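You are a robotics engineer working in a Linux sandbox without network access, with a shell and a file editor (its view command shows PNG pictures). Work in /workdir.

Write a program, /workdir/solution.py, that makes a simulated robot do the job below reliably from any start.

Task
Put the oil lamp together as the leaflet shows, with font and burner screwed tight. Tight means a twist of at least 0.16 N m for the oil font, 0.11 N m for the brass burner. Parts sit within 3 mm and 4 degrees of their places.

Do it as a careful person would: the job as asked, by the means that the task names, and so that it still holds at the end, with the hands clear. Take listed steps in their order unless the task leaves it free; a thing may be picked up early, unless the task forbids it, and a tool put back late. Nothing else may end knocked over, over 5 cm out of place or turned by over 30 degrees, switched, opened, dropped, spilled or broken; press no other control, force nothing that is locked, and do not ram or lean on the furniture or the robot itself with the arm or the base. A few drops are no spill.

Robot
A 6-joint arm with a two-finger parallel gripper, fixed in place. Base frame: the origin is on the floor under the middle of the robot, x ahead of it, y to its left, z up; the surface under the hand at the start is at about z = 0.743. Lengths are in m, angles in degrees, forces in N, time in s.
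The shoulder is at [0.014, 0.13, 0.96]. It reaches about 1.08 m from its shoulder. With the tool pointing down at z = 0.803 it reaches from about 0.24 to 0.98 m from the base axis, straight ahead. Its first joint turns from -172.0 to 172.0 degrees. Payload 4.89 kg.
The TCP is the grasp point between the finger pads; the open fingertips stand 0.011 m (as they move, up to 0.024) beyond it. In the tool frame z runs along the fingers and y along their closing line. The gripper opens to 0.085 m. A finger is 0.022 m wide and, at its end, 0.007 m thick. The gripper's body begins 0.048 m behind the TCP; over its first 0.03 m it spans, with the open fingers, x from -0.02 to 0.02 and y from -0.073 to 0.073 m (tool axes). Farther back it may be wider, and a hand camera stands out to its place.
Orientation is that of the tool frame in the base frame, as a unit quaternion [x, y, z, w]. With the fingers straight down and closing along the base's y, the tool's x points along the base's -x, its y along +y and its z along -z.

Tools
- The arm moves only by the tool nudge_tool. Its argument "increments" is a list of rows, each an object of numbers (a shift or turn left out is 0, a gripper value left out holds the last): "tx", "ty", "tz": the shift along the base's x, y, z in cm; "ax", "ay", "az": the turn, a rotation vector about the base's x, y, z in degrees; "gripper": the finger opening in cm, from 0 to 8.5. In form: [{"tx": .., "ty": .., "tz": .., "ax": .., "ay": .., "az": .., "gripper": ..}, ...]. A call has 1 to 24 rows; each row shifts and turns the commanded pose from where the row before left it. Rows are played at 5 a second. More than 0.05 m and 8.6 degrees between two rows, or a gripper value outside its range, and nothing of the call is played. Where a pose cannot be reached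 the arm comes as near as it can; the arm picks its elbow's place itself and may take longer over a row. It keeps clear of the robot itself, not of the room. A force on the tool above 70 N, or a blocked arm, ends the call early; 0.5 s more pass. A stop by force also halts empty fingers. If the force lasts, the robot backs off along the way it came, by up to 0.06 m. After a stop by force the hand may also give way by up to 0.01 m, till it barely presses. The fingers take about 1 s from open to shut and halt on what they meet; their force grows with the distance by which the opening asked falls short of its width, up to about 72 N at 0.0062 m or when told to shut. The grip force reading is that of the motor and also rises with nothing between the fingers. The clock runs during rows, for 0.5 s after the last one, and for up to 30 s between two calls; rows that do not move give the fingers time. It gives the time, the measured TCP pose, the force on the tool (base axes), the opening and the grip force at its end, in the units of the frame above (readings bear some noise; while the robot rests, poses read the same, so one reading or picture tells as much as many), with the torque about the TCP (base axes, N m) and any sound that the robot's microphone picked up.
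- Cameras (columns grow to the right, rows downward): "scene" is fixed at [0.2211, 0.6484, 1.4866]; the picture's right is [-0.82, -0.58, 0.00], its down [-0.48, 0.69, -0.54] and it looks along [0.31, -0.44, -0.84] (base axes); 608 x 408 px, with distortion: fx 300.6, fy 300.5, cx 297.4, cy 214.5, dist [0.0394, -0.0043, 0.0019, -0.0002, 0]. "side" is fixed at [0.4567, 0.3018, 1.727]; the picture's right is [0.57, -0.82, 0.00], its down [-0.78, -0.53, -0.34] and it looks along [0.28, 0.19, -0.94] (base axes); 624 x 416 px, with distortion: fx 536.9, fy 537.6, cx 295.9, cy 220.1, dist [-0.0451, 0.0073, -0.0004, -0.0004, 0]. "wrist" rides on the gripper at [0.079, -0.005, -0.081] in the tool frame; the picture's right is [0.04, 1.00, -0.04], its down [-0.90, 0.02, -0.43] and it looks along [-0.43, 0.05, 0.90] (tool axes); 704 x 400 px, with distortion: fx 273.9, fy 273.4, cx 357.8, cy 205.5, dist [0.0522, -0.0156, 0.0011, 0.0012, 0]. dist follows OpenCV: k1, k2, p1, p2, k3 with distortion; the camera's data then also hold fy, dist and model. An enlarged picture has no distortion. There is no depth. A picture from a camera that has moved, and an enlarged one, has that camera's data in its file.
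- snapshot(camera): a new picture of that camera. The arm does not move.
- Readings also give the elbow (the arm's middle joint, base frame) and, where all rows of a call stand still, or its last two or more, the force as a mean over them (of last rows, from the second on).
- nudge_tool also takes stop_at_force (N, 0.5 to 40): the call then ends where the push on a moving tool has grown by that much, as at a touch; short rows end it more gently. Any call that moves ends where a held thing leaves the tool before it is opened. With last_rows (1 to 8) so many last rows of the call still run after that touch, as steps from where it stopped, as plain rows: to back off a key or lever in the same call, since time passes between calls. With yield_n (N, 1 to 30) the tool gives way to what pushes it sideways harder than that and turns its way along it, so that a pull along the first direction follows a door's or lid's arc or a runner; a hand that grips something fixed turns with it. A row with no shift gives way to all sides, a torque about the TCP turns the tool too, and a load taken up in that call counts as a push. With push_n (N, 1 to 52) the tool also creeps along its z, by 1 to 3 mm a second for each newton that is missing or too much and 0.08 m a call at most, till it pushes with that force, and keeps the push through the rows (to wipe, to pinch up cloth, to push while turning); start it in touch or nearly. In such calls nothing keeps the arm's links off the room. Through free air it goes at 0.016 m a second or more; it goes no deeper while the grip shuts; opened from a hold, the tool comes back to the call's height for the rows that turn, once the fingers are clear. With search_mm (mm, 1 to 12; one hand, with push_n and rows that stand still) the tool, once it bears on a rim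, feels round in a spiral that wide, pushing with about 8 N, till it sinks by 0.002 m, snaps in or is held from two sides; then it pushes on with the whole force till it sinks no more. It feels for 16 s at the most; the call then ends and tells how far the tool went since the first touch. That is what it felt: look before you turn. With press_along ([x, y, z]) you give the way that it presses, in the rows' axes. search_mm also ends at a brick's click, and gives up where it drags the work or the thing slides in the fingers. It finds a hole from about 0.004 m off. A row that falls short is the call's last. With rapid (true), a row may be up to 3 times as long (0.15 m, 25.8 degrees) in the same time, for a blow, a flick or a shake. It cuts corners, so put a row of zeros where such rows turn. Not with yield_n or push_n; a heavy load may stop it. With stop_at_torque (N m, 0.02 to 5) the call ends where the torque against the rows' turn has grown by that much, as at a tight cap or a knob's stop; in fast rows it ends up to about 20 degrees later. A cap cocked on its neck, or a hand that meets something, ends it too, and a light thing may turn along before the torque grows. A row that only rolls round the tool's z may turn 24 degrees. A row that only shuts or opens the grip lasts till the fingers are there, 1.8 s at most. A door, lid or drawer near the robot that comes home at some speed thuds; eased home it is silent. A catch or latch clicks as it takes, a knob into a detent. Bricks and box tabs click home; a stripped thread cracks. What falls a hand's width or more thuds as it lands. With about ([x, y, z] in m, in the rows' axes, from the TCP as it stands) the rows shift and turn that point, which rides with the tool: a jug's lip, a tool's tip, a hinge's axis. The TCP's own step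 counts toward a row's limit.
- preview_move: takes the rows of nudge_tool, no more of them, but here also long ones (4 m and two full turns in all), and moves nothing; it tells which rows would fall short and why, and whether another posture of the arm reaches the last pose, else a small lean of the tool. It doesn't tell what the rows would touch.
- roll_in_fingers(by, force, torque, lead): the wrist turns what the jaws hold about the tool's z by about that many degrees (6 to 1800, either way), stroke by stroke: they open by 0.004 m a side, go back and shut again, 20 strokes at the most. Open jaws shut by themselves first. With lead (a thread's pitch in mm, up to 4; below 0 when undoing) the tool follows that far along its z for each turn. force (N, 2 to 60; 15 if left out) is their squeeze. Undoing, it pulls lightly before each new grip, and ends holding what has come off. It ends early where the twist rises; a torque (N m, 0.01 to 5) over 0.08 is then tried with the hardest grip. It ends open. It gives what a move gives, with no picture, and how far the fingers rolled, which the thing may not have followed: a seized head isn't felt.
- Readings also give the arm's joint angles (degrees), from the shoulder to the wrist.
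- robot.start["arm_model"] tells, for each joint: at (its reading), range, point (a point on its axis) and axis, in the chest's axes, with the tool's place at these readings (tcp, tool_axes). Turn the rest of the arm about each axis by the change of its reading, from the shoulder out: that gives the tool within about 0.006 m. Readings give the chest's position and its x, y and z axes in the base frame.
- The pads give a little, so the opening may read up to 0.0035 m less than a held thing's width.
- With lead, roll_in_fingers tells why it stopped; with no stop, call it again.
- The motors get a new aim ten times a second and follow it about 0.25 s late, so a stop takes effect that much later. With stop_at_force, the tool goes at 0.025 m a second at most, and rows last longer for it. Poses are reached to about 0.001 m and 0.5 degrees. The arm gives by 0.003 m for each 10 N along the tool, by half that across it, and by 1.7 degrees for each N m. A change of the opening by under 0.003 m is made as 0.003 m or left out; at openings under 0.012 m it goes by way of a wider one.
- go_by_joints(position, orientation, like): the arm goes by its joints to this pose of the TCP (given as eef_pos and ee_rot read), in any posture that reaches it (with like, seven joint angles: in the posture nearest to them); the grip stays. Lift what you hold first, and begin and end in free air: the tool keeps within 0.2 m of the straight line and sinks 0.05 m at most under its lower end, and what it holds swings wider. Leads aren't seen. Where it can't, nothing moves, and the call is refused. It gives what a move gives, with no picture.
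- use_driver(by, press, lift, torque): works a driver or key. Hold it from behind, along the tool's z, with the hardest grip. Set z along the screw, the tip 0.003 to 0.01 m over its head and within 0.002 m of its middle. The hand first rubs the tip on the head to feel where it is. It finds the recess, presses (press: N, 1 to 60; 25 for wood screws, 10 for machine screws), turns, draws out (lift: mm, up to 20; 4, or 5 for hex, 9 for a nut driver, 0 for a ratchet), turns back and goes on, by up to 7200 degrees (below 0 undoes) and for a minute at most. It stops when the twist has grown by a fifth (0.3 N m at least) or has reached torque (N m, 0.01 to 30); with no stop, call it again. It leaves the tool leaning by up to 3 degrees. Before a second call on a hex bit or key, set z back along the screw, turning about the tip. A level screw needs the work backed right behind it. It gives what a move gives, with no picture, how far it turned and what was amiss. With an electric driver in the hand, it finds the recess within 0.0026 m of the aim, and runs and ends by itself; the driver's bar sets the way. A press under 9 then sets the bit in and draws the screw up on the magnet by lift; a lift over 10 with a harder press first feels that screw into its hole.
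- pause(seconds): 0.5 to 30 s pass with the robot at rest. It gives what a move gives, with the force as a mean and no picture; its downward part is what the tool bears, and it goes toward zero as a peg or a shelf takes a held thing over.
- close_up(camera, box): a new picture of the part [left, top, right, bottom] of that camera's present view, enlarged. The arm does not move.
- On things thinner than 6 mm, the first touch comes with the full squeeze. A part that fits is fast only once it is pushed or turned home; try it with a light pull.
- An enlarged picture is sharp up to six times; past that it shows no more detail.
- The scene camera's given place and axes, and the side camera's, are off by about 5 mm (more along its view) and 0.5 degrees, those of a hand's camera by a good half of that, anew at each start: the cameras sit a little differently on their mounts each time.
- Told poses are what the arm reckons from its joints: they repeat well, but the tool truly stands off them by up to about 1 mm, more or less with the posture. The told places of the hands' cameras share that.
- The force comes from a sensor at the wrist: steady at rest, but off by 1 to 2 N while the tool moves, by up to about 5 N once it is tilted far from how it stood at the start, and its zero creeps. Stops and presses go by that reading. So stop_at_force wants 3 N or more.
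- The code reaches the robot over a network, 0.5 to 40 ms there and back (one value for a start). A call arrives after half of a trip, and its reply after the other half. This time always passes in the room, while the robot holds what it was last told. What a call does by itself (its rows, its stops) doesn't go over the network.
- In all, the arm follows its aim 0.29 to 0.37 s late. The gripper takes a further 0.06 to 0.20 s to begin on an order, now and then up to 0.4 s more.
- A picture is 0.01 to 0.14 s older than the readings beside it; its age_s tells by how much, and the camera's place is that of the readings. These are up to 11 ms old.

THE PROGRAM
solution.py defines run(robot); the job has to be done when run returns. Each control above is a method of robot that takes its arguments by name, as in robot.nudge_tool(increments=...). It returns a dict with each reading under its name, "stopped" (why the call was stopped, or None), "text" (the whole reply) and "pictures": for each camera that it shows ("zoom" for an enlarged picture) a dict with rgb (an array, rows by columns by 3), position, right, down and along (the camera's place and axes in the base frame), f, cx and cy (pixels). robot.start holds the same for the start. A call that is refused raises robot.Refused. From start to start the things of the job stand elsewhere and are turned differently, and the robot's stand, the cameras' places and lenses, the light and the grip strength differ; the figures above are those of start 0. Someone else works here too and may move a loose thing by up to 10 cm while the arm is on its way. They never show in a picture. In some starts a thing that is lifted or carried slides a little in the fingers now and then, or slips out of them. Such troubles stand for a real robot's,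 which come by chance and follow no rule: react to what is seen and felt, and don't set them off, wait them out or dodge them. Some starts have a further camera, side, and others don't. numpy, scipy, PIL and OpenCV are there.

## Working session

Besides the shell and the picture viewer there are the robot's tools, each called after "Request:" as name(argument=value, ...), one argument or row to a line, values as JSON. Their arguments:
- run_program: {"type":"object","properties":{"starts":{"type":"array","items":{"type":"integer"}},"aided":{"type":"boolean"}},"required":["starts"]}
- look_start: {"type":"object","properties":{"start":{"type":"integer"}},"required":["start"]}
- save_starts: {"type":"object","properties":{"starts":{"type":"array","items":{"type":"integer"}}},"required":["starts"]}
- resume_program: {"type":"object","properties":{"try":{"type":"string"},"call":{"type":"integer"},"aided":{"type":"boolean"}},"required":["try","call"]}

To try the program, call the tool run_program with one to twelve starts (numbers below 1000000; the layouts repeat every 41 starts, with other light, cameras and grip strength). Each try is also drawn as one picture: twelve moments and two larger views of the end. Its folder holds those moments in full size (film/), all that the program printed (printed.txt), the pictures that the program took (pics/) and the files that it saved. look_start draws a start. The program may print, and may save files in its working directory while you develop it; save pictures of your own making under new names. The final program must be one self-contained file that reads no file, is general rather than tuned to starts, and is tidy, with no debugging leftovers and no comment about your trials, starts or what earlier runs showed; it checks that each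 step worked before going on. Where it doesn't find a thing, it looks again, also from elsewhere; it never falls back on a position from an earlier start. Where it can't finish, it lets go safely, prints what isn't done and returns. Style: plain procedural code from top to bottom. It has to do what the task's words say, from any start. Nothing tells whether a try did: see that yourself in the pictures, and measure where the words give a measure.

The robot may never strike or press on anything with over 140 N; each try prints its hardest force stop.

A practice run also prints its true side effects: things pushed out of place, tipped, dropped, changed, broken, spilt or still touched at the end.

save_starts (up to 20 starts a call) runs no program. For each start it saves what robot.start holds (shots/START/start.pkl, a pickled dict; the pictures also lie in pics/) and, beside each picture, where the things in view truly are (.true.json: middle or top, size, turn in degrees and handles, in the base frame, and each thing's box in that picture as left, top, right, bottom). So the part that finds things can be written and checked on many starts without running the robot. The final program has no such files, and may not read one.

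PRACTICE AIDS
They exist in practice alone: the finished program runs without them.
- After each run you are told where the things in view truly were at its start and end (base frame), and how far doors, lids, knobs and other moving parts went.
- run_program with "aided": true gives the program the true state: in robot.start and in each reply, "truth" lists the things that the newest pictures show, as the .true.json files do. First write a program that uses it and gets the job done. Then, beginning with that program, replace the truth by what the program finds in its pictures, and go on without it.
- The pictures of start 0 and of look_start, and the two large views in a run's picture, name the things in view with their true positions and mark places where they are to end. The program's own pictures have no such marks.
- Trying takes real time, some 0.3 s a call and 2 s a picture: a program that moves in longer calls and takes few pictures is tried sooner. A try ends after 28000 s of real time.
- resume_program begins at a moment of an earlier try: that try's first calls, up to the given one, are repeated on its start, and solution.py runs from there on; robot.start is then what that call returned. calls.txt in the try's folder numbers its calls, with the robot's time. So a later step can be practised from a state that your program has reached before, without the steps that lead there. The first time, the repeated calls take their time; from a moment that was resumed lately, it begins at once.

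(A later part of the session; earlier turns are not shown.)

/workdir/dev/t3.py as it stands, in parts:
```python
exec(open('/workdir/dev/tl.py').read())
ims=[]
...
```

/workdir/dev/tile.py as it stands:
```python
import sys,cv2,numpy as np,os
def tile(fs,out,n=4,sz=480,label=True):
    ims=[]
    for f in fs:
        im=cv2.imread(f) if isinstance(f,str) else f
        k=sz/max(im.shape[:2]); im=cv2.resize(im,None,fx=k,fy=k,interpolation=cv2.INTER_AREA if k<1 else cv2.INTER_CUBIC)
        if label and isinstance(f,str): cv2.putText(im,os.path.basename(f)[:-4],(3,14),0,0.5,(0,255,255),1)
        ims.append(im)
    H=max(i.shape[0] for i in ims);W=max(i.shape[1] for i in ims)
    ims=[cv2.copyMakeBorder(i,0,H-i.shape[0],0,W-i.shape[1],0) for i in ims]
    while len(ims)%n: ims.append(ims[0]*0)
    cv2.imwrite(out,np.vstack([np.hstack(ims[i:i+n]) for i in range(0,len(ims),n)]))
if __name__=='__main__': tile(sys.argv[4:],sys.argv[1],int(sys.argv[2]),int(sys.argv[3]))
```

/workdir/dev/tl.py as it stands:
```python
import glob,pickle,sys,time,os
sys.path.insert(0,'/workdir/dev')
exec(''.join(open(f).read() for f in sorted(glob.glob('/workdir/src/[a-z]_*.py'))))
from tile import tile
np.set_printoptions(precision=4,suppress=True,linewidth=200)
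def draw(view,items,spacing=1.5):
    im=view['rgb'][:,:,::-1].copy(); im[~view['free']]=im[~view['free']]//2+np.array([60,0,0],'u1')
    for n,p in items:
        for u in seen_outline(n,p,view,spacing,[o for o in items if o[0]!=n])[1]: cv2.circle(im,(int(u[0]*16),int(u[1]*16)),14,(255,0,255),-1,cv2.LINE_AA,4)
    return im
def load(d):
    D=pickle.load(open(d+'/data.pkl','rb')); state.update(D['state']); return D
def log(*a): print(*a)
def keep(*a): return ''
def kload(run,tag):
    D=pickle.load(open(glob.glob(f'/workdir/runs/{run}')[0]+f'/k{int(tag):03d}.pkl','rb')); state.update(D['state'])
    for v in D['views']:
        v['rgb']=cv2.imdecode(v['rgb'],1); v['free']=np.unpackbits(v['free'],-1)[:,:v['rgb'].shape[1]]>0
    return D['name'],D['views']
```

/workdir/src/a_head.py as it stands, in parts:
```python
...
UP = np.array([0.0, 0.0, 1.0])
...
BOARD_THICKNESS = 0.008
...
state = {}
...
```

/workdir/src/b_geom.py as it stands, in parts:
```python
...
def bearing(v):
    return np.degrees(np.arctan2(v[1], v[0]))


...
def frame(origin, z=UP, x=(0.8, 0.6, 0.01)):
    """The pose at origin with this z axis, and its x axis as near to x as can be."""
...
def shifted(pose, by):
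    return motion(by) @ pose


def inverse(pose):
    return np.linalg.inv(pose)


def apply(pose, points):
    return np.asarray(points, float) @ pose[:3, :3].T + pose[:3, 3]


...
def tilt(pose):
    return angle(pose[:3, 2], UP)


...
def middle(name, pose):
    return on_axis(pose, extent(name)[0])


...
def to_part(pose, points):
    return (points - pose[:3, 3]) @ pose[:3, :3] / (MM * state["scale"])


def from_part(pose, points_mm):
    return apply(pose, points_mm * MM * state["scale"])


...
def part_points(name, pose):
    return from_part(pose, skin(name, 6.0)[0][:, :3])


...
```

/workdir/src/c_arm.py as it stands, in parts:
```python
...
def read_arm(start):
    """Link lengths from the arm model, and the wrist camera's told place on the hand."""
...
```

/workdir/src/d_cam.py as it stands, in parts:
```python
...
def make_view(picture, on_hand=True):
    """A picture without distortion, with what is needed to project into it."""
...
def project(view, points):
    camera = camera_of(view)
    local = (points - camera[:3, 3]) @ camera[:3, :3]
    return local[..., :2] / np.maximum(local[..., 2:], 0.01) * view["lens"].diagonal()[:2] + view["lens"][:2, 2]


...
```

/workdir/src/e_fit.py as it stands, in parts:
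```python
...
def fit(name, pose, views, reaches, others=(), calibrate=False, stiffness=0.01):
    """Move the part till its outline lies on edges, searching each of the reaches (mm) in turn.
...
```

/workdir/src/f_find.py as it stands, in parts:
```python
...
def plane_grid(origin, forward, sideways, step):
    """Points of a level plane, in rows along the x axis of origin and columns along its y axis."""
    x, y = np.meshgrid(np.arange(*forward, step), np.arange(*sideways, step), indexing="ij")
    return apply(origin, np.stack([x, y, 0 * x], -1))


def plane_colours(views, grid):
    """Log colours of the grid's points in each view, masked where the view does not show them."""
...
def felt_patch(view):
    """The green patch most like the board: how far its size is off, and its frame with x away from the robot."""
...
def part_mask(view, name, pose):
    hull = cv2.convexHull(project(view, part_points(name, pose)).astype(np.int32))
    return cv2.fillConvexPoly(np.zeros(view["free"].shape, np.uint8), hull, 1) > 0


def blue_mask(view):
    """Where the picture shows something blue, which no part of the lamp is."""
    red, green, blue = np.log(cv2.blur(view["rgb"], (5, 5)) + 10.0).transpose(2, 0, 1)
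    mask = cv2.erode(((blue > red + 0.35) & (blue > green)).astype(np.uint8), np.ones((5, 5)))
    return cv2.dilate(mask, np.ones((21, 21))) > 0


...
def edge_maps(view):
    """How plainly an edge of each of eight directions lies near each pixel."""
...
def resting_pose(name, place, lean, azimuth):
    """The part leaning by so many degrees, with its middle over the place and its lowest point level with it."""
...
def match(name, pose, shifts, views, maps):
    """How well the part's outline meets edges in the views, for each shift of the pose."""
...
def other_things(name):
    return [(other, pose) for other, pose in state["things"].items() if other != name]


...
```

View /tmp/o.png

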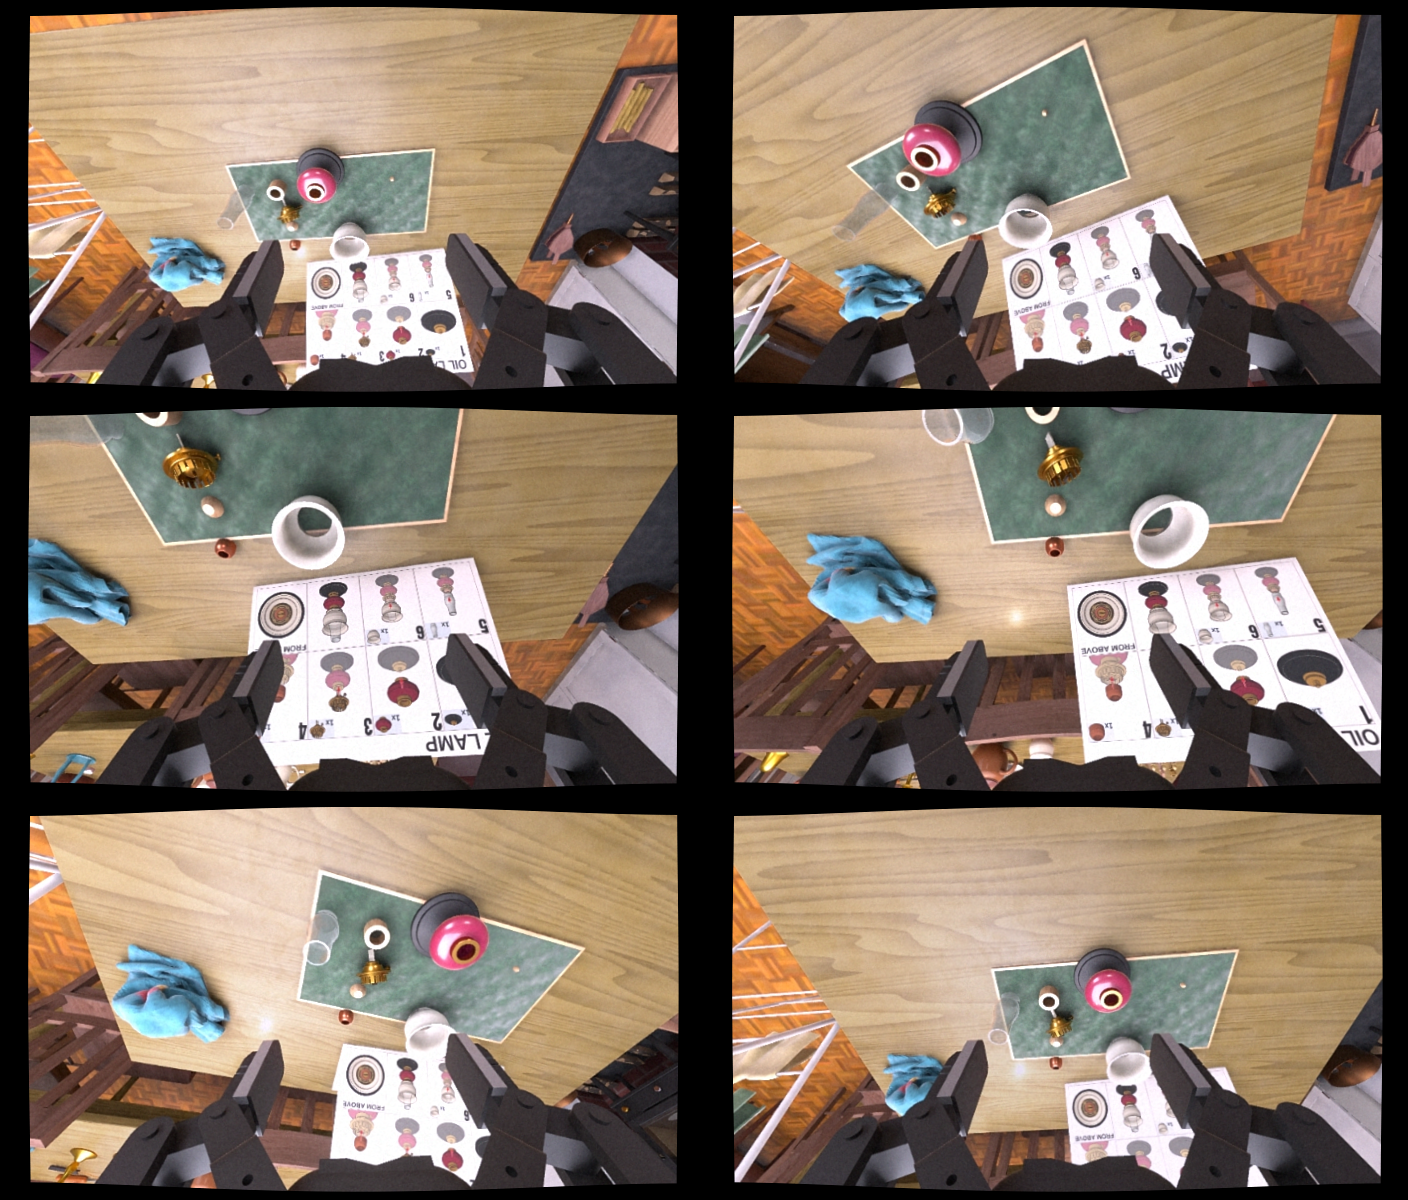

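```bash
cd /workdir && ls runs | tr '\n' ' '; cat > /tmp/a.py <<'E'
exec(open('/workdir/dev/tl.py').read())
ims=[]
for r in sorted(glob.glob('/workdir/runs/01[56]_start*')):
    r=os.path.basename(r)
    try:
        n,views=kload(r,1); kload(r,3)
    except Exception as e: print(r,e); continue
    grid = plane_grid(shifted(state["board"], -UP * BOARD_THICKNESS), (-0.3, 0.36), (-0.6, 0.6), 0.004)
    colours = np.ma.median(plane_colours(views, grid), 0)
    im=(np.exp(colours.filled(0))-10).clip(0,255).astype('u1')[:,:,::-1].copy()
    f,a,b=state['leaflet']
    cv2.rectangle(im,(int((a+.6)/.004),int((f+.3)/.004)),(int((b+.6)/.004),200),(0,0,255),1)
    im=im[60:]
    cv2.putText(im,r,(2,10),0,0.35,(0,255,255))
    print(r,np.round(state['leaflet'],3))
    ims.append(im)
tile(ims,'/tmp/o.png',3,500)
E
python3 /tmp/a.py
```

```text
002_start1 005_start1 006_start1 007_start1 008_start20 008_start21 008_start26 008_start28 008_start7 008_start8 009_start1 009_start28 009_start5 010_start410 010_start413 010_start414 010_start417 010_start418 010_start419 010_start421 010_start430 010_start431 010_start435 010_start436 010_start438 011_start1 012_start1 013_start1 014_start1 015_start0 015_start1 015_start11 015_start2 015_start21 015_start26 015_start3 015_start4 015_start5 015_start9 016_start11 016_start13 016_start20 016_start26 016_start28 016_start3 016_start37 016_start4 016_start5 016_start6 016_start7 016_start8 015_start0 [ 0.232 -0.168  0.272]
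015_start1 [ 0.216 -0.072  0.38 ]
015_start11 [ 0.228 -0.06   0.4  ]
015_start2 [0.192 0.084 0.48 ]
015_start21 [ 0.22  -0.052  0.392]
015_start26 [ 0.184 -0.016  0.436]
015_start3 [ 0.196 -0.032  0.44 ]
015_start4 [ 0.196 -0.084  0.372]
015_start5 [ 0.208 -0.032  0.424]
015_start9 [ 0.228 -0.216  0.228]
016_start11 [ 0.228 -0.052  0.404]
016_start13 [ 0.208 -0.032  0.42 ]
016_start20 [ 0.184 -0.044  0.424]
016_start26 [ 0.184 -0.02   0.424]
016_start28 [ 0.216 -0.12   0.332]
016_start3 [ 0.192 -0.032  0.436]
016_start37 [ 0.224 -0.088  0.3  ]
016_start4 [ 0.2   -0.088  0.376]
016_start5 [ 0.208 -0.032  0.412]
016_start6 [ 0.192 -0.156  0.596]
016_start7 [ 0.188 -0.12   0.328]
016_start8 [ 0.188 -0.032  0.424]
```

View /tmp/o.png

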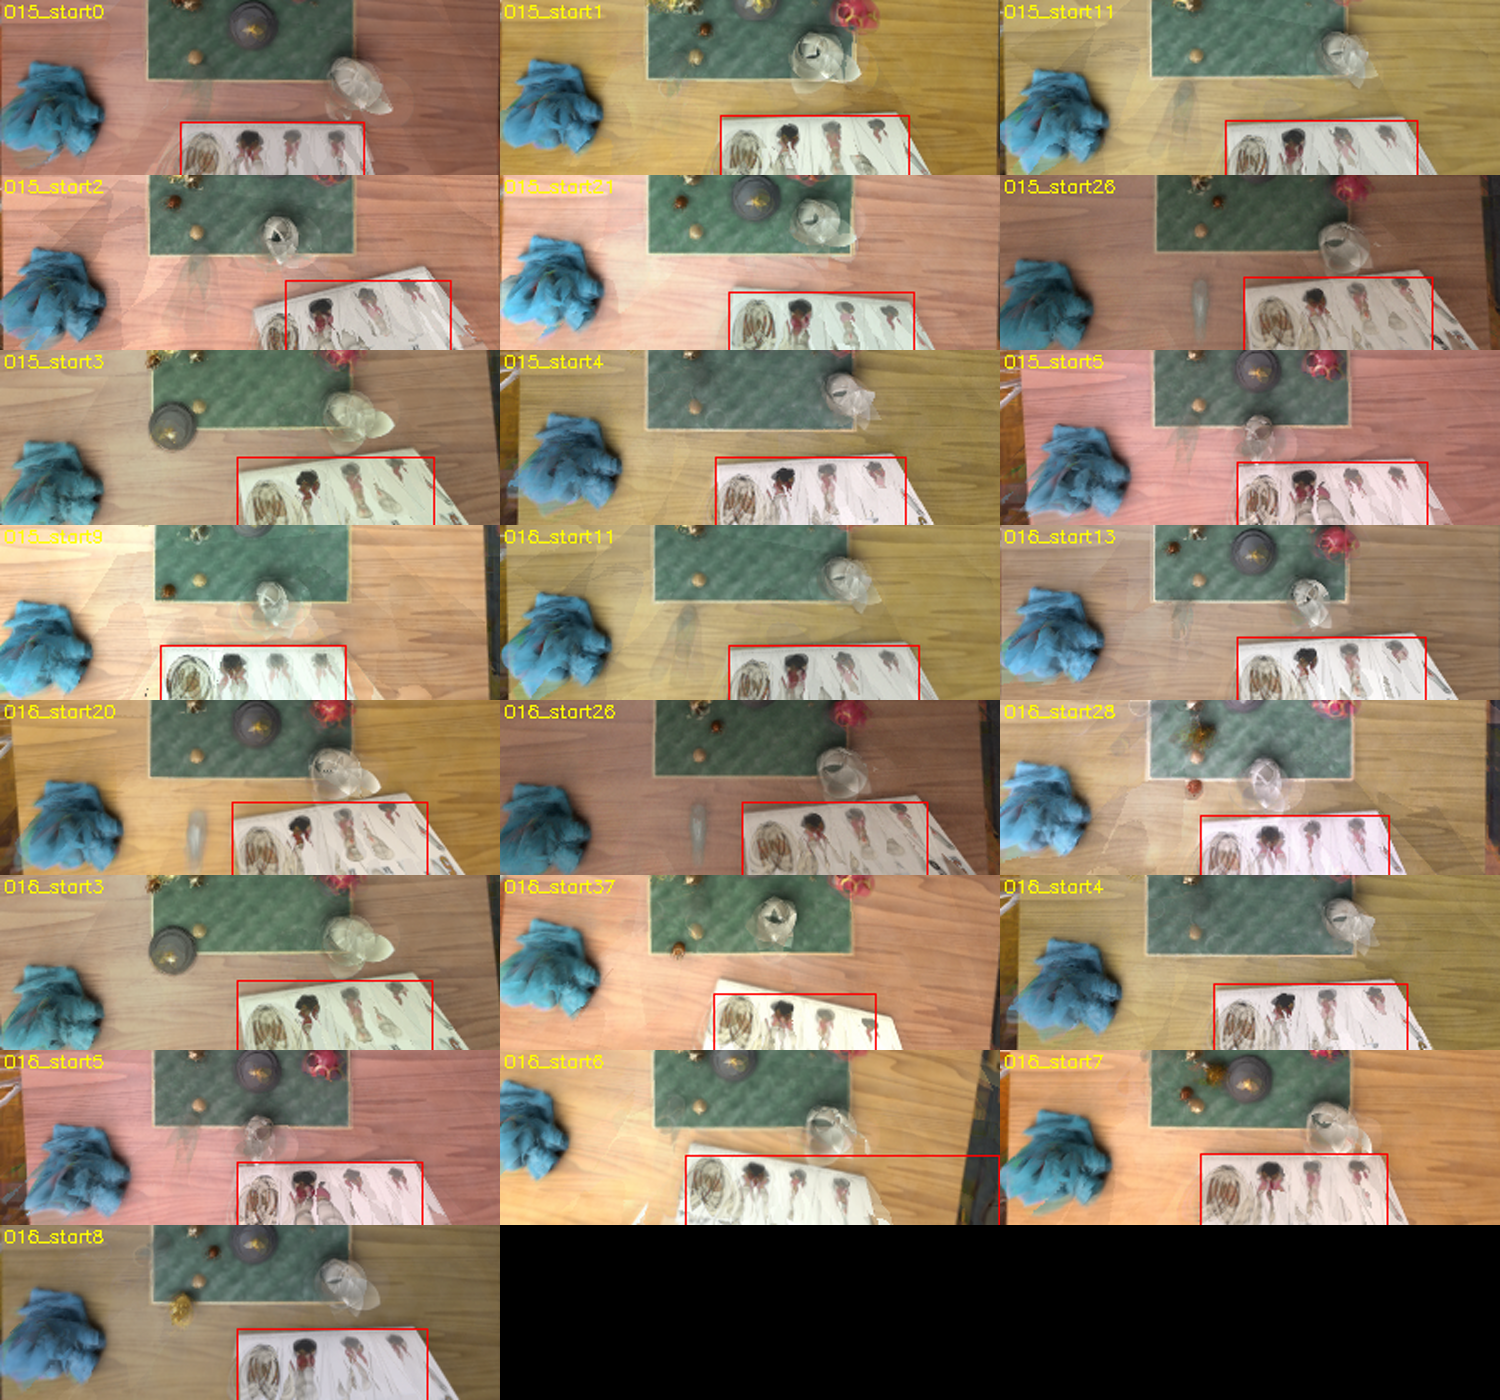

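```bash
cd /workdir && python3 -c "
import json,glob
for s in (28,37,11,7):
  for f in glob.glob(f'/workdir/shots/{s}/pics/*scene.true.json'):
    for t in json.load(open(f))['things']:
        if 'burner' in str(t): print(s,t)
" | cut -c1-360; cat > /tmp/a.py <<'E'
exec(open('/workdir/dev/tl.py').read())
n,views=kload('016_start28',23)
name='burner'
others = other_things(name)
maps = []
for view in views:
    taken = [~view["free"]] + [part_mask(view, *thing) for thing in others if thing[0] not in ("chimney","pin")]
    free = cv2.dilate(np.any(taken, 0).astype(np.uint8), np.ones((3, 3))) == 0
    maps.append((edge_maps(view) * (free & ~blue_mask(view)), free))
shifts = plane_grid(frame((0, 0, 0), UP, state["board"][:3, 0]), (-0.03, 0.031), (-0.03, 0.031), 0.003).reshape(-1, 3)
t=from_part(state['board'],np.array([10,-130,0.]))
print(t)
res=[]
for lean in range(0,181,10):
  for az in range(0,360,10):
    pose=resting_pose(name,t,lean,az); s=match(name,pose,shifts,views,maps); res.append((s.max(),lean,az,shifted(pose,shifts[s.argmax()])))
res.sort(key=lambda r:-r[0])
ims=[]
for r in res[:12]:
    p,sh=fit(name,r[3],views,(6,5,4,3,2,2),[o for o in others if o[0]!='pin'],stiffness=0.05)
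    print(r[:3],middle(name,r[3]),'->',middle(name,p),tilt(p),bearing(p[:3,2]),sh,match(name,p,np.zeros((1,3)),views,maps),part_points(name,p)[:,2].min()-state['board'][2,3])
for r in res[:2]:
  for v in views:
    c=project(v,middle(name,r[3])).astype(int); k=5
    vv=dict(v); x0,y0=c-45; y0=max(y0,0)
    vv['rgb']=cv2.resize(v['rgb'][y0:y0+90,x0:x0+90],None,fx=k,fy=k,interpolation=cv2.INTER_CUBIC); vv['free']=np.ones((450,450),bool)
    L=v['lens'].copy(); L[0,2]-=x0-.4; L[1,2]-=y0-.4; L[:2]*=k; vv['lens']=L
    ims.append(draw(vv,[(name,r[3])] if r is res[0] else []))
tile(ims,'/tmp/o.png',6,280)
E
python3 /tmp/a.py
```

```text
28 {'name': 'brass burner', 'centre': [0.793, 0.354, 0.766], 'size': [0.064, 0.07, 0.06], 'yaw': -175.0, 'tilt': 57, 'foot_top_z': [0.711, 0.822], 'box': [129, 301, 159, 328]}
37 {'name': 'brass burner', 'centre': [0.828, 0.264, 0.773], 'size': [0.064, 0.07, 0.06], 'yaw': 163.0, 'tilt': 0, 'foot_top_z': [0.743, 0.803], 'box': [349, 196, 366, 213]}
11 {'name': 'brass burner', 'centre': [0.578, 0.367, 0.771], 'size': [0.062, 0.068, 0.058], 'yaw': -76.0, 'tilt': 0, 'foot_top_z': [0.742, 0.8], 'box': [263, 184, 285, 204]}
7 {'name': 'brass burner', 'centre': [0.853, 0.347, 0.776], 'size': [0.064, 0.069, 0.06], 'yaw': 9.0, 'tilt': 53, 'foot_top_z': [0.73, 0.822], 'box': [191, 168, 208, 184]}
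[0.8084 0.3529 0.748 ]
(np.float64(0.13479553459788549), 60, 210) [0.8157 0.3733 0.7701] -> [0.814  0.375  0.7726] 62.474637615754695 -138.20774297468245 0.1868686879119623 [0.1198] 0.0014293282953943276
(np.float64(0.13054971264689258), 50, 200) [0.8151 0.3691 0.7708] -> [0.8148 0.3696 0.7709] 49.46684557516747 -161.1427090905649 0.19013858506735817 [0.1282] 1.7118498643053925e-05
(np.float64(0.1264186841636345), 50, 190) [0.8169 0.3667 0.7708] -> [0.8172 0.3665 0.7728] 55.69784351717057 -170.1221966344638 0.1809733660221199 [0.1213] 0.004331204245491493
(np.float64(0.12488891539213336), 60, 200) [0.8151 0.3691 0.7701] -> [0.8154 0.3735 0.7695] 67.50879666066498 -148.79759529761265 0.19517184792604078 [0.1201] -0.003736828640782397
(np.float64(0.12437886017071137), 50, 220) [0.8133 0.3715 0.7708] -> [0.8127 0.3741 0.7713] 54.755259276697736 -136.18485918752427 0.18398000384629376 [0.1166] 0.002542354383932466
(np.float64(0.12396631201953112), 50, 180) [0.8163 0.3625 0.7708] -> [0.8186 0.3634 0.7739] 59.0728370315008 -178.5601982269552 0.18677447351103252 [0.1259] 0.004282997975431857
(np.float64(0.1226254176559703), 60, 190) [0.8193 0.3685 0.7701] -> [0.8207 0.3665 0.7736] 64.68205480573158 -172.4600563051874 0.1811648176678931 [0.1143] 0.00152587286055339
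(np.float64(0.12215722251483924), 60, 180) [0.8205 0.3619 0.7701] -> [0.8193 0.3627 0.774 ] 61.529052064119426 179.90612043690317 0.1881922426786653 [0.1259] 0.0032812223115619155
(np.float64(0.1215266291624607), 40, 190) [0.8103 0.3655 0.7738] -> [0.815  0.3679 0.7717] 49.75140005746266 -165.23918969859193 0.19447527307294474 [0.1312] 0.0008625821835931413
(np.float64(0.12126212877110165), 70, 170) [0.8205 0.3619 0.7742] -> [0.8197 0.3626 0.7744] 69.25066710410361 169.49547448060437 0.190292058709328 [0.1203] 0.0004267073326156279
(np.float64(0.12098533168036134), 60, 220) [0.8139 0.3757 0.7701] -> [0.814  0.3756 0.7728] 64.40963351594371 -134.6290332541587 0.19097033075368344 [0.1113] 0.0007941408166661779
(np.float64(0.11981215244731114), 40, 180) [0.8121 0.3631 0.7738] -> [0.8153 0.3679 0.772 ] 50.569281430755574 -165.46924918547148 0.19118987249028319 [0.1274] 0.0015785395353020704
```

View /tmp/o.png

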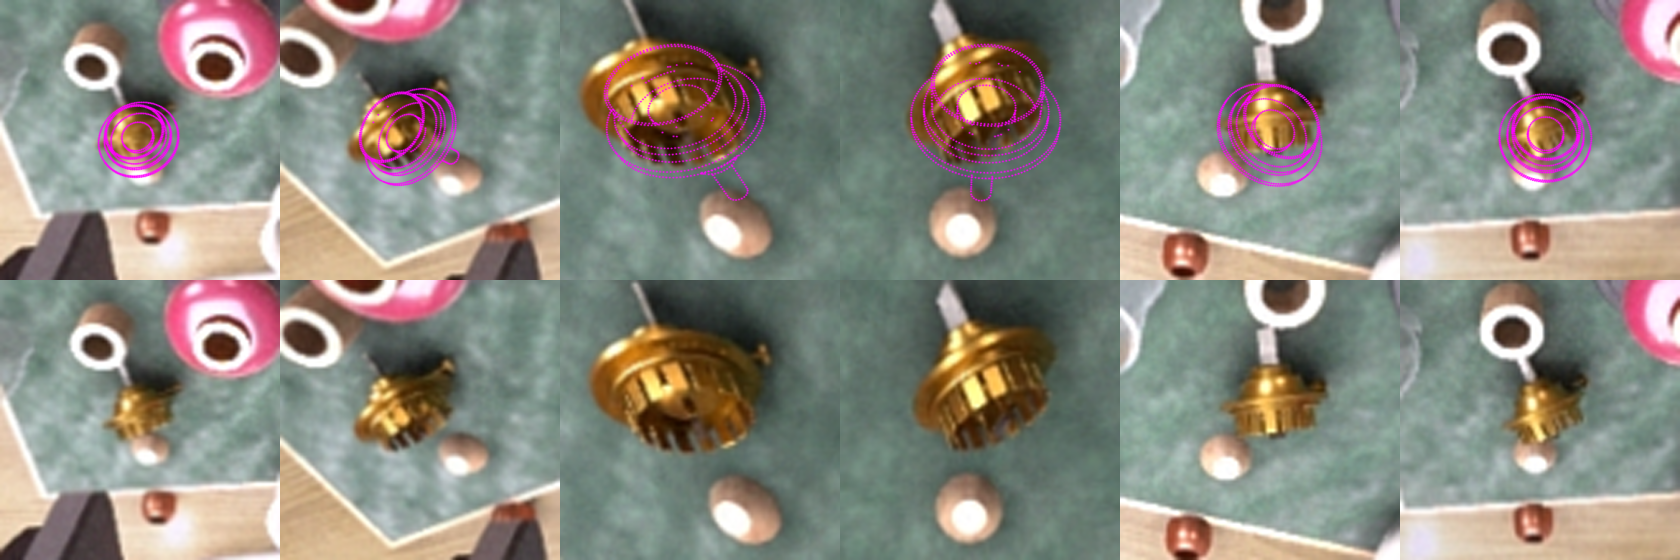

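```bash
cd /workdir && cat > /tmp/a.py <<'E'
exec(open('/workdir/dev/tl.py').read())
n,views=kload('016_start28',23)
name='burner'
others = [o for o in other_things(name) if o[0]!='pin']
maps = []
for view in views:
    taken = [~view["free"]] + [part_mask(view, *thing) for thing in others if thing[0] not in ("chimney","pin")]
    free = cv2.dilate(np.any(taken, 0).astype(np.uint8), np.ones((3, 3))) == 0
    maps.append((edge_maps(view) * (free & ~blue_mask(view)), free))
shifts = plane_grid(frame((0, 0, 0), UP, state["board"][:3, 0]), (-0.012, 0.013), (-0.012, 0.013), 0.002).reshape(-1, 3)
t=np.array([.793,.354,.748])
print(to_part(state['board'],t))
res=[]
for lean in (54,58,62):
 for dz in (-.004,-.002,0):
  for az in range(0,70,5):
    pose=resting_pose(name,t+UP*dz,lean,az); s=match(name,pose,shifts,views,maps); res.append((s.max(),lean,az,shifted(pose,shifts[s.argmax()]),dz))
res.sort(key=lambda r:-r[0])
ims=[]
for r in res[:4]:
    p,sh=fit(name,r[3],views,(6,5,4,3,2,2),others,stiffness=0.05)
    print(r[:3],r[4],middle(name,r[3]),'->',middle(name,p),tilt(p),bearing(p[:3,2]),sh,match(name,p,np.zeros((1,3)),views,maps),part_points(name,p)[:,2].min()-state['board'][2,3])
r=res[0]
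for kind in 0,1:
  for v,(e,free) in zip(views,maps):
    c=project(v,middle(name,r[3])).astype(int); k=5
    vv=dict(v); x0,y0=c-45; y0=max(y0,0)
    src=v['rgb'] if kind==0 else np.dstack([(e.max(0)*500).clip(0,255).astype('u1')]*2+[(~free|blue_mask(v)).astype('u1')*200])
    vv['rgb']=cv2.resize(src[y0:y0+90,x0:x0+90],None,fx=k,fy=k,interpolation=cv2.INTER_CUBIC); vv['free']=np.ones((450,450),bool)
    L=v['lens'].copy(); L[0,2]-=x0-.4; L[1,2]-=y0-.4; L[:2]*=k; vv['lens']=L
    ims.append(draw(vv,[(name,r[3])]))
tile(ims,'/tmp/o.png',6,280)
E
python3 /tmp/a.py
```

```text
[  -2.1007 -119.4852    0.    ]
(np.float64(0.11688975197303841), 54, 65) 0 [0.797  0.352  0.7693] -> [0.796  0.3508 0.7679] 58.63971925385031 59.595074190571324 0.3152236372672541 [0.086] -0.0015307479383408484
(np.float64(0.11209534651216937), 54, 60) -0.002 [0.797  0.352  0.7673] -> [0.796  0.3508 0.7679] 58.79124308106572 59.358751953152186 0.3113809022069457 [0.0866] -0.0016556656329321795
(np.float64(0.10980303450177699), 54, 65) -0.002 [0.7982 0.3504 0.7673] -> [0.796  0.3508 0.7679] 58.68403598978512 59.62569708811321 0.3160627717679699 [0.0862] -0.0015255801545305259
(np.float64(0.10830555225021721), 54, 60) -0.004 [0.797  0.352  0.7653] -> [0.796  0.3508 0.7679] 58.76281113080107 59.43081889381644 0.3131782763882491 [0.0881] -0.001632211676352524
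```

View /tmp/o.png

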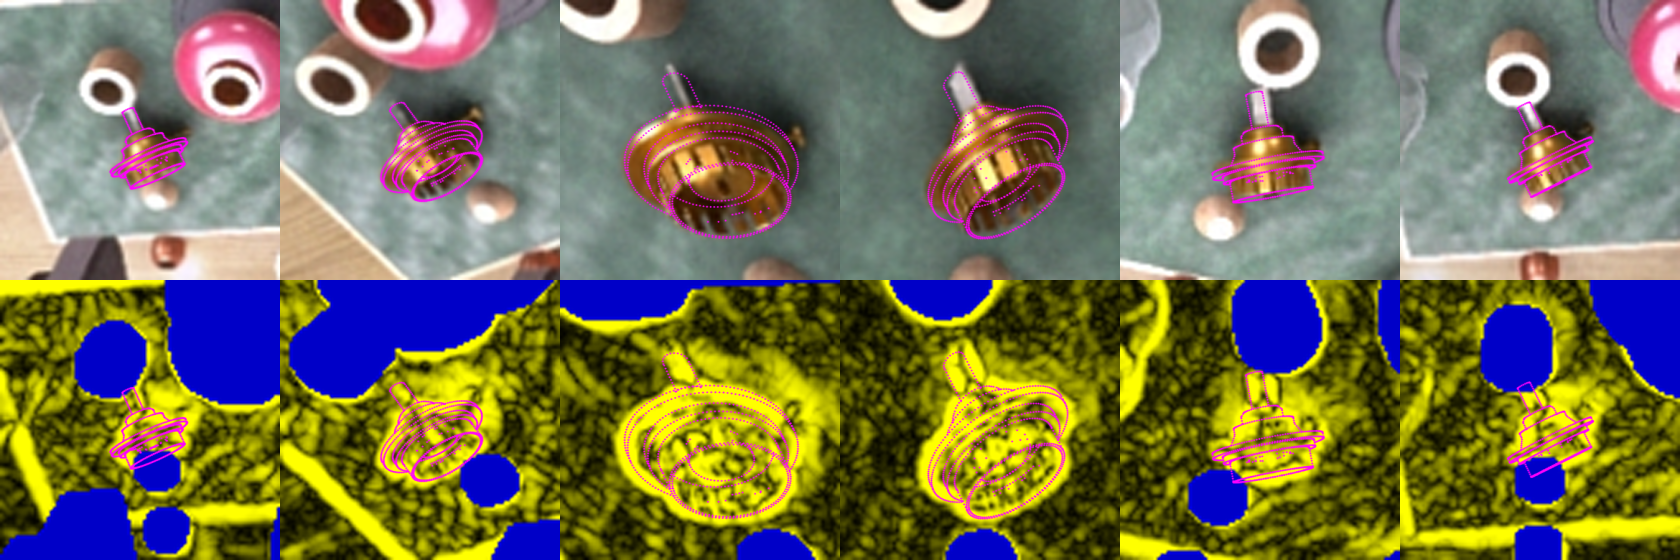

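```bash
cd /workdir && grep -v '^    ' runs/016_start11/log.txt | cut -c1-200 | head -75
```

```text
board 0.05295532147730542 [0.5046 0.5433 0.751 ] [0.5123 0.5335 0.751 ]
survey k001
  candidate foot 0.35 [0.4324 0.4341 0.7655] 7 0.27
calibrate 0.58 0.9337659134561921 [ 0.002  -0.0015  0.0028 -0.1391  0.0405  0.0972] [0.433  0.4397 0.741 ] 6
calibrate 0.9331603000049715 [ 0.0019 -0.002   0.0035 -0.1321  0.0141  0.3382] [0.4329 0.4396 0.7403] 9 k002
room [0.5146 0.5404 0.741 ] (np.float64(0.2280000000000003), np.float64(-0.0519999999999996), np.float64(0.4040000000000009))
  candidate shade 0.43 [0.3682 0.6889 0.7779] 1 0.27
locate shade 0.71 [0.3675 0.6889 0.7771] tilt 0.0 moved 0.0014 3 k003
  candidate font 0.44 [0.28   0.5636 0.7718] 3 0.27
locate font 0.72 [0.2784 0.5635 0.7723] tilt 0.2 moved 0.0032 3 k004
  candidate cup 0.37 [0.5867 0.4215 0.7565] 2 0.27
  candidate burner 0.27 [0.5813 0.3668 0.769 ] 2 0.27
locate burner 0.69 [0.5804 0.3673 0.7702] tilt 0.3 moved 0.0024 3 k005
  candidate dome 0.32 [0.6515 0.5252 0.743 ] 10 0.27
locate dome 0.36 [0.651  0.5261 0.7458] tilt 0.2 moved 0.0036 3 k006
  candidate dome 0.31 [0.642  0.3448 0.7487] 14 0.27
locate dome 0.89 [0.6416 0.3457 0.7526] tilt 0.1 moved 0.0053 3 k007
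  candidate post 0.41 [0.6512 0.5252 0.7488] 1 0.27
  candidate chimney 0.26 [0.7202 0.5794 0.7919] 0 0.27
locate chimney 0.43 [0.7197 0.5806 0.7926] tilt 0.2 moved 0.0016 3 k008
fixtures [ -62. -136.    0.] [  69. -130.    0.] [-60. 150.   0.]
plan foot 28 ('pitch 0 lean 7 roll -2', (np.float64(0.03751304406019986), np.float64(0.05351304406019986))) k009
glance foot 0.66 moved 0.0002 [-0.0002  0.0049 -1.      0.0004 -0.0005  0.093 ] k010
glance foot 0.64 moved 0.0013 [-0.0028 -0.0017 -1.      0.0008 -0.0004  0.0505] k011
glance foot 0.63 moved 0.0005 [-0.0019 -0.0029 -1.      0.0004 -0.0004  0.0501] k012
down foot 0 0.0007 [0.0002 0.0002]
locate foot 0.57 [0.4725 0.4967 0.7637] tilt 0.1 moved 0.0008 3 k013
over seat font [-123.4  182.1] -36.7 0.2
plan font 32 ('pitch 0 lean 0 roll -1', (np.float64(0.035273459340187927), np.float64(0.05127345934018793))) k014
glance font 0.76 moved 0.0002 [ 0.0064 -0.     -1.     -0.0011  0.      0.121 ] k015
glance font 0.71 moved 0.0007 [-0.0046 -0.0089 -0.9999 -0.0006  0.0005  0.0757] k016
glance font 0.72 moved 0.0005 [-0.0031 -0.0112 -0.9999 -0.0005  0.0002  0.0758] k017
down font 0 0.0011 [ 0.0002 -0.001 ]
locate font 0.71 [0.4728 0.4963 0.8114] tilt 0.2 moved 0.0007 3 k018
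over seat font [-0.  -0.5] 5.2 0.2
locate font 0.68 [0.4735 0.4963 0.8066] tilt 0.3 moved 0.0049 3 k019
over seat font [ 0.  -0.5] 0.0 0.3
over seat burner [   8.8 -179.5] -72.6 0.3
plan burner 32 ('pitch 0 lean 0 roll -4', (np.float64(0.0490842317802615), np.float64(0.0650842317802615))) k020
glance burner 0.08 moved 0.0009 [-0.0114  0.0049 -0.9999  0.0005 -0.0009  0.1144] k021
MISHAP the burner is not where it was k022
locate font 0.72 [0.4736 0.4964 0.8064] tilt 0.2 moved 0.0002 3 k023
over seat font [ 0.2 -0.5] -0.2 0.2
locate burner 0.07 [0.5829 0.3725 0.776 ] tilt 10.6 moved 0.0121 3 k024
locate dome 0.84 [0.6422 0.3446 0.7528] tilt 0.2 moved 0.0014 3 k025
locate chimney 0.42 [0.7196 0.5805 0.7929] tilt 0.2 moved 0.0003 3 k026
locate shade 0.71 [0.3675 0.6888 0.7772] tilt 0.0 moved 0.0002 3 k027
survey k028
  candidate burner 0.29 [0.6249 0.3851 0.7709] 179 0.27
locate burner 0.7 [0.6248 0.3858 0.7717] tilt 177.9 moved 0.0012 3 k029
fixtures [ -62. -136.    0.] [  69. -130.    0.] [-60. 150.   0.]
over seat burner [  58.6 -192.1] -70.8 177.9
plan burner 30 None k030
stage burner 120 [0.3042 0.5866 0.741 ] 180
glance burner 0.68 moved 0.0012 [ 0.8705  0.0012  0.4922 -0.0111  0.0002  0.0533] k031
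glance burner 0.66 moved 0.0008 [ 0.8695  0.0064  0.4939 -0.0104 -0.0004  0.0081] k032
glance burner 0.64 moved 0.0011 [ 0.864  -0.002   0.5035 -0.0098 -0.0001  0.0073] k033
glance burner 0.66 moved 0.0004 [ 0.8627 -0.002   0.5058 -0.0094 -0.0002  0.0075] k034
down burner 0 0.0024 [0.0005 0.    ]
glance burner 0.64 moved 0.0004 [ 0.8621 -0.0011  0.5068 -0.0095 -0.0001  0.0072] k035
glance burner 0.66 moved 0.0003 [ 0.8613  0.0017  0.5081 -0.0094 -0.0001  0.0073] k036
down burner 1 0.0027 [0.0001 0.0005]
locate burner 0.58 [0.3012 0.5857 0.7767] tilt 124.2 moved 0.0033 3 k037
plan burner 32 ('pitch 90 lean 34 roll -11', (np.float64(0.0490842317802615), np.float64(0.0650842317802615))) k038
glance burner 0.57 moved 0.0007 [ 0.9999 -0.0018  0.0128 -0.0593 -0.0002  0.0546] k039
glance burner 0.58 moved 0.0007 [ 1.     -0.0038  0.     -0.0592  0.0001  0.0113] k040
  TIGHT ROUTE -1.0 0.012673389347727736
MISHAP there is no clear way for the arm k041
  TIGHT ROUTE -1.0 0.02908474621897872
MISHAP there is no clear way for the arm k042
  TIGHT ROUTE -1.0 0.02908474621897872
MISHAP there is no clear way for the arm k043
  TIGHT ROUTE -1.0 0.02908474621897872
MISHAP there is no clear way for the arm k044
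  TIGHT ROUTE -1.0 0.02908474621897872
```

```bash
cd /workdir && grep -v '^    ' runs/016_start37/log.txt | cut -c1-200 | sed -n 6,70p
```

```text
room [0.7507 0.4688 0.741 ] (np.float64(0.22400000000000053), np.float64(-0.08799999999999958), np.float64(0.3000000000000008))
  candidate shade 0.42 [0.7229 0.5243 0.7788] 1 0.27
locate shade 0.61 [0.7224 0.525  0.7793] tilt 0.1 moved 0.0013 3 k003
  candidate font 0.43 [0.5365 0.562  0.7725] 3 0.27
locate font 0.68 [0.535  0.5623 0.7747] tilt 0.3 moved 0.0037 3 k004
  candidate cup 0.46 [0.8088 0.3371 0.7568] 1 0.27
  candidate burner 0.28 [0.8261 0.2609 0.7689] 1 0.27
locate burner 0.66 [0.8265 0.2619 0.7721] tilt 0.7 moved 0.0035 3 k005
  candidate dome 0.27 [0.9498 0.4358 0.7499] 14 0.27
locate dome 0.76 [0.9493 0.4364 0.7535] tilt 0.1 moved 0.0047 3 k006
  candidate post 0.28 [0.89   0.4341 0.7489] 2 0.27
  candidate chimney 0.17 [0.7517 0.3253 0.757 ] 93 0.23
locate chimney 0.1 [0.7497 0.3252 0.7595] tilt 93.1 moved 0.0035 3 k007
  candidate chimney 0.15 [0.7564 0.3187 0.7579] 97 0.23
locate chimney 0.12 [0.7615 0.3186 0.7489] tilt 96.1 moved 0.0114 3 k008
  candidate chimney 0.14 [0.8466 0.3913 0.8009] 1 0.23
locate chimney 0.42 [0.8469 0.3926 0.8031] tilt 0.1 moved 0.0031 3 k009
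fixtures [ -61. -137.   -0.] [  71. -131.    0.] [-60. 149.   0.]
over seat font [ -2.3 226.2] -36.2 0.3
plan font 30 ('pitch 0 lean 0 roll 2', (np.float64(0.03646011433202936), np.float64(0.05246011433202936))) k010
glance font 0.73 moved 0.0009 [ 0.0028 -0.0025 -1.     -0.0007  0.0007  0.123 ] k011
glance font 0.73 moved 0.0013 [ 0.0139  0.0098 -0.9999 -0.0003 -0.0004  0.0778] k012
glance font 0.73 moved 0.0002 [ 0.0151  0.0098 -0.9998 -0.0004 -0.0003  0.0778] k013
down font 0 0.0002 [0.0001 0.0005]
locate font 0.7 [0.6673 0.3894 0.8137] tilt 0.4 moved 0.0008 3 k014
over seat font [-0.2  0.4] 4.2 0.4
locate font 0.66 [0.6678 0.3897 0.81  ] tilt 0.4 moved 0.0037 3 k015
over seat font [-0.2  0.4] 0.4 0.4
over seat burner [  52.4 -204.8] -72.9 0.7
plan burner 32 ('pitch 0 lean 1 roll 2', (np.float64(0.050735503012294826), np.float64(0.06673550301229483))) k016
glance burner 0.17 moved 0.0188 [-0.0486 -0.0098 -0.9988  0.0107  0.0153  0.1167] k017
MISHAP the burner is not where it was k018
locate font 0.66 [0.6676 0.3898 0.8099] tilt 0.4 moved 0.0002 3 k019
over seat font [-0.2  0.6] 0.3 0.4
locate burner 0.13 [0.8256 0.2708 0.7679] tilt 5.1 moved 0.0109 3 k020
locate dome 0.82 [0.9491 0.4364 0.7538] tilt 0.0 moved 0.0004 3 k021
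locate chimney 0.41 [0.8469 0.3926 0.8033] tilt 0.0 moved 0.0002 3 k022
locate shade 0.61 [0.7224 0.5252 0.7794] tilt 0.2 moved 0.0002 3 k023
survey k024
  candidate burner 0.3 [0.83   0.2805 0.7712] 178 0.27
locate burner 0.67 [0.8301 0.2817 0.7736] tilt 179.9 moved 0.0030 3 k025
fixtures [ -61. -137.   -0.] [  71. -131.    0.] [-60. 149.   0.]
over seat burner [  67.8 -190.8] -71.2 179.9
plan burner 30 None k026
stage burner 120 [0.5422 0.5368 0.741 ] 180
glance burner 0.67 moved 0.0020 [ 0.8685  0.0028  0.4957 -0.0116 -0.0002  0.0533] k027
glance burner 0.65 moved 0.0012 [ 0.8676 -0.0036  0.4973 -0.0117 -0.      0.0079] k028
glance burner 0.59 moved 0.0007 [ 0.8698 -0.002   0.4934 -0.0118  0.0004  0.0085] k029
down burner 0 0.0016 [0.0012 0.0001]
locate burner 0.09 [0.538  0.537  0.7685] tilt 127.1 moved 0.0123 3 k030
MISHAP the burner did not stay where it was set down k031
locate font 0.65 [0.6677 0.3899 0.81  ] tilt 0.3 moved 0.0002 3 k032
over seat font [-0.1  0.7] 0.4 0.3
locate burner 0.09 [0.5368 0.5362 0.768 ] tilt 122.6 moved 0.0127 3 k033
locate dome 0.79 [0.9492 0.4364 0.7534] tilt 0.2 moved 0.0004 3 k034
locate chimney 0.41 [0.8469 0.3924 0.8033] tilt 0.1 moved 0.0002 3 k035
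locate shade 0.59 [0.7224 0.5251 0.7795] tilt 0.2 moved 0.0002 3 k036
survey k037
  candidate burner 0.25 [0.9235 0.6203 0.7614] 9 0.23
locate burner 0.27 [0.9302 0.6253 0.7645] tilt 12.8 moved 0.0109 3 k038
  candidate burner 0.19 [0.8128 0.6722 0.7495] 55 0.12
locate burner 0.21 [0.8269 0.6773 0.7378] tilt 56.7 moved 0.0198 3 k039
  candidate burner 0.19 [0.943  0.6044 0.7567] 41 0.12
locate burner 0.24 [0.9473 0.6135 0.753 ] tilt 37.2 moved 0.0109 3 k040
  candidate burner 0.18 [0.8905 0.5983 0.7743] 125 0.12
```

```bash
cd /workdir && cat > /tmp/a.py <<'E'
import json,glob,numpy as np
for s in range(41):
    T={}
    for f in glob.glob(f'/workdir/shots/{s}/pics/*.true.json'):
        for t in json.load(open(f))['things']: T[t['name']]=t
    if s==0: print(T.keys(), [T[k] for k in T if 'board' in k or 'leaf' in k])
    b=[T[k] for k in T if 'board' in k][0]; c=np.array(b.get('centre') or b.get('top')); a=np.radians(b['yaw'])
    x=np.array([np.cos(a),np.sin(a)]); y=np.array([-x[1],x[0]])
    if b['size'][0]>b['size'][1]: x,y=y,-x
    if x@c[:2]<0: x,y=-x,-y
    t=T['brass burner']; p=np.array(t['centre'])-c
    print(s,round(p[:2]@x*1e3),round(p[:2]@y*1e3),round(p[2]*1e3),t['tilt'],end=' | ')
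E
python3 /tmp/a.py; python3 dev/tile.py /tmp/o.png 3 520 runs/016_start37/film/0[0-5]*
```

```text
dict_keys(['lamp foot', 'copper flame dome', 'glass chimney', 'tulip shade', 'oil font', 'brass burner', 'lamp parts board']) [{'name': 'lamp parts board', 'centre': [0.726, 0.428, 0.763], 'size': [0.498, 0.259, 0.041], 'yaw': -49.0, 'tilt': 0, 'foot_top_z': [0.743, 0.784], 'box': [135, 154, 243, 313]}]
0 -162 -72 3 39 | Traceback (most recent call last):
  File "/tmp/a.py", line 7, in <module>
    b=[T[k] for k in T if 'board' in k][0]; c=np.array(b.get('centre') or b.get('top')); a=np.radians(b['yaw'])
      ~~~~~~~~~~~~~~~~~~~~~~~~~~~~~~~~~^^^
IndexError: list index out of range
```

View /tmp/o.png

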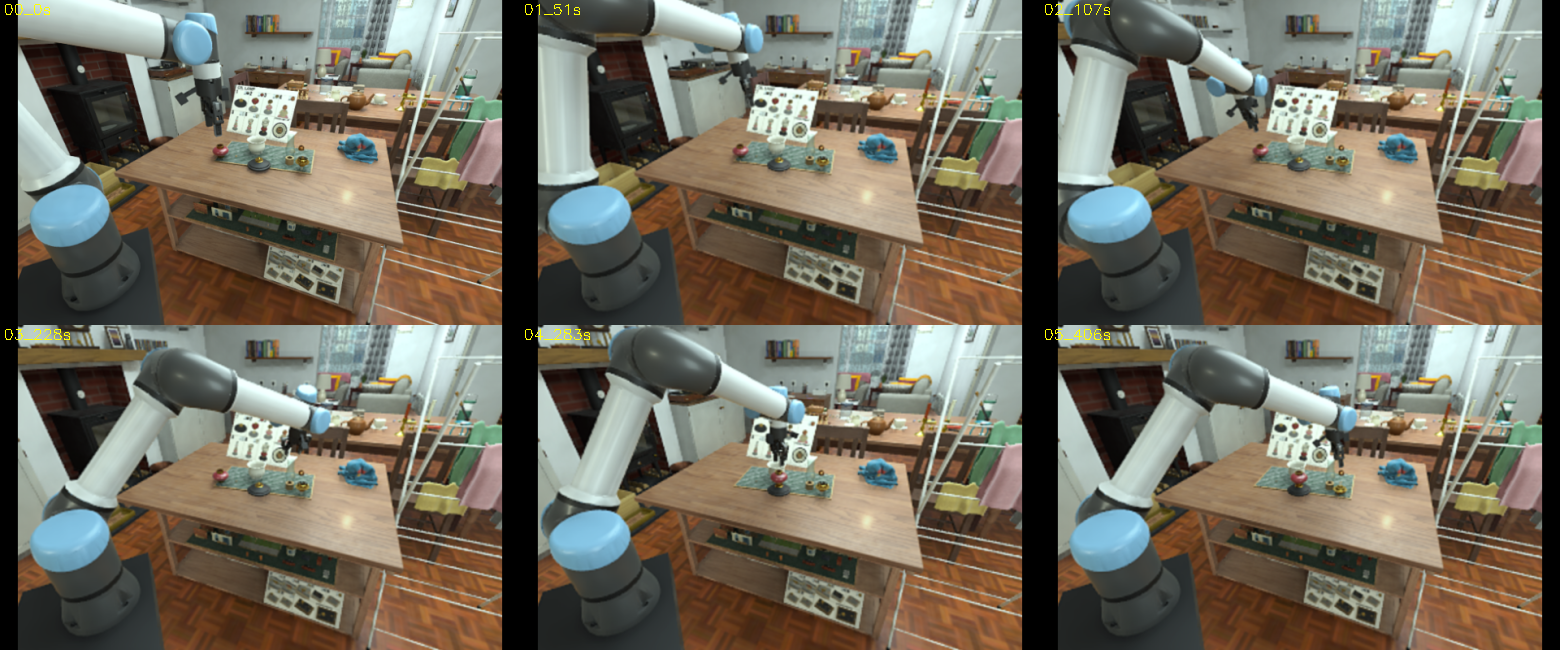

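```bash
cd /workdir && cat > /tmp/a.py <<'E'
exec(open('/workdir/dev/tl.py').read())
import json
state.update(scale=1,mount_error=np.zeros(6),calibrated=False)
for s in range(41):
    T={}
    for f in glob.glob(f'/workdir/shots/{s}/pics/*.true.json'):
        for t in json.load(open(f))['things']: T[t['name']]=t
    st=pickle.load(open(f'/workdir/shots/{s}/start.pkl','rb')); read_arm(st)
    m,b=min((felt_patch(make_view(p,c=='wrist')) for c,p in st['pictures'].items()),key=lambda p:p[0])
    t=T.get('brass burner')
    if t is None: print(s,'none'); continue
    p=apply(inverse(b),t['centre'])*1e3
    print(s,'%.2f'%m,p[:2].round(),round((t['centre'][2]-T['lamp foot']['centre'][2])*1e3) if 'lamp foot' in T else None,t['tilt'],'OUT' if np.hypot(p[0]+58,p[1]+132)>25 else '')
E
python3 /tmp/a.py
```

```text
0 0.00 [-170.  -84.] -8 39 OUT
1 0.01 [-101. -198.] 8 0 OUT
2 0.01 [-106. -166.] 8 0 OUT
3 0.02 [ -95. -197.] 8 0 OUT
4 0.02 [-111. -247.] 7 0 OUT
5 0.05 [-110. -214.] 7 0 OUT
6 0.05 [-103. -165.] 7 0 OUT
7 0.02 [-21. -93.] -2 53 OUT
8 0.03 [ 119. -151.] -6 30 OUT
9 0.04 [-119. -224.] 7 0 OUT
10 0.00 [-112. -200.] 8 0 OUT
11 0.05 [-105. -159.] 8 0 OUT
12 0.02 [ -25. -173.] 7 0 OUT
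13 0.04 [-149.  -23.] -8 39 OUT
14 0.01 [-106.   32.] 8 0 OUT
15 0.01 [-103. -109.] 7 0 OUT
16 0.02 [ -53. -228.] 7 0 OUT
17 0.02 [-111. -211.] 7 0 OUT
18 0.07 [ -89. -258.] -9 39 OUT
19 0.00 [-124. -177.] 7 0 OUT
20 0.00 [-164.   12.] -8 39 OUT
21 0.01 [-114. -157.] 8 0 OUT
22 0.01 [-109. -180.] 7 0 OUT
23 0.02 [-115. -102.] 8 0 OUT
24 0.05 [-119. -147.] 7 0 OUT
25 0.02 [-152. -159.] -8 39 OUT
26 0.07 [-110. -113.] 7 0 OUT
27 0.01 [-116. -153.] 8 0 OUT
28 0.00 [  -1. -126.] -4 57 OUT
29 0.01 [-111.  -54.] 7 0 OUT
30 0.02 [ -12. -188.] 7 0 OUT
31 0.02 [  25. -114.] 8 0 OUT
32 0.01 [-116. -176.] 7 0 OUT
33 0.04 [-100.  -73.] 7 0 OUT
34 0.01 [  -8. -128.] 8 0 OUT
35 0.01 [ -26. -236.] 8 0 OUT
36 0.01 [ -27. -168.] 7 0 OUT
37 0.02 [-103. -194.] 7 0 OUT
38 0.05 [-111. -198.] 7 0 OUT
39 0.02 [ -60. -142.] 10 0 
40 0.01 [-116. -156.] 7 0 OUT
```

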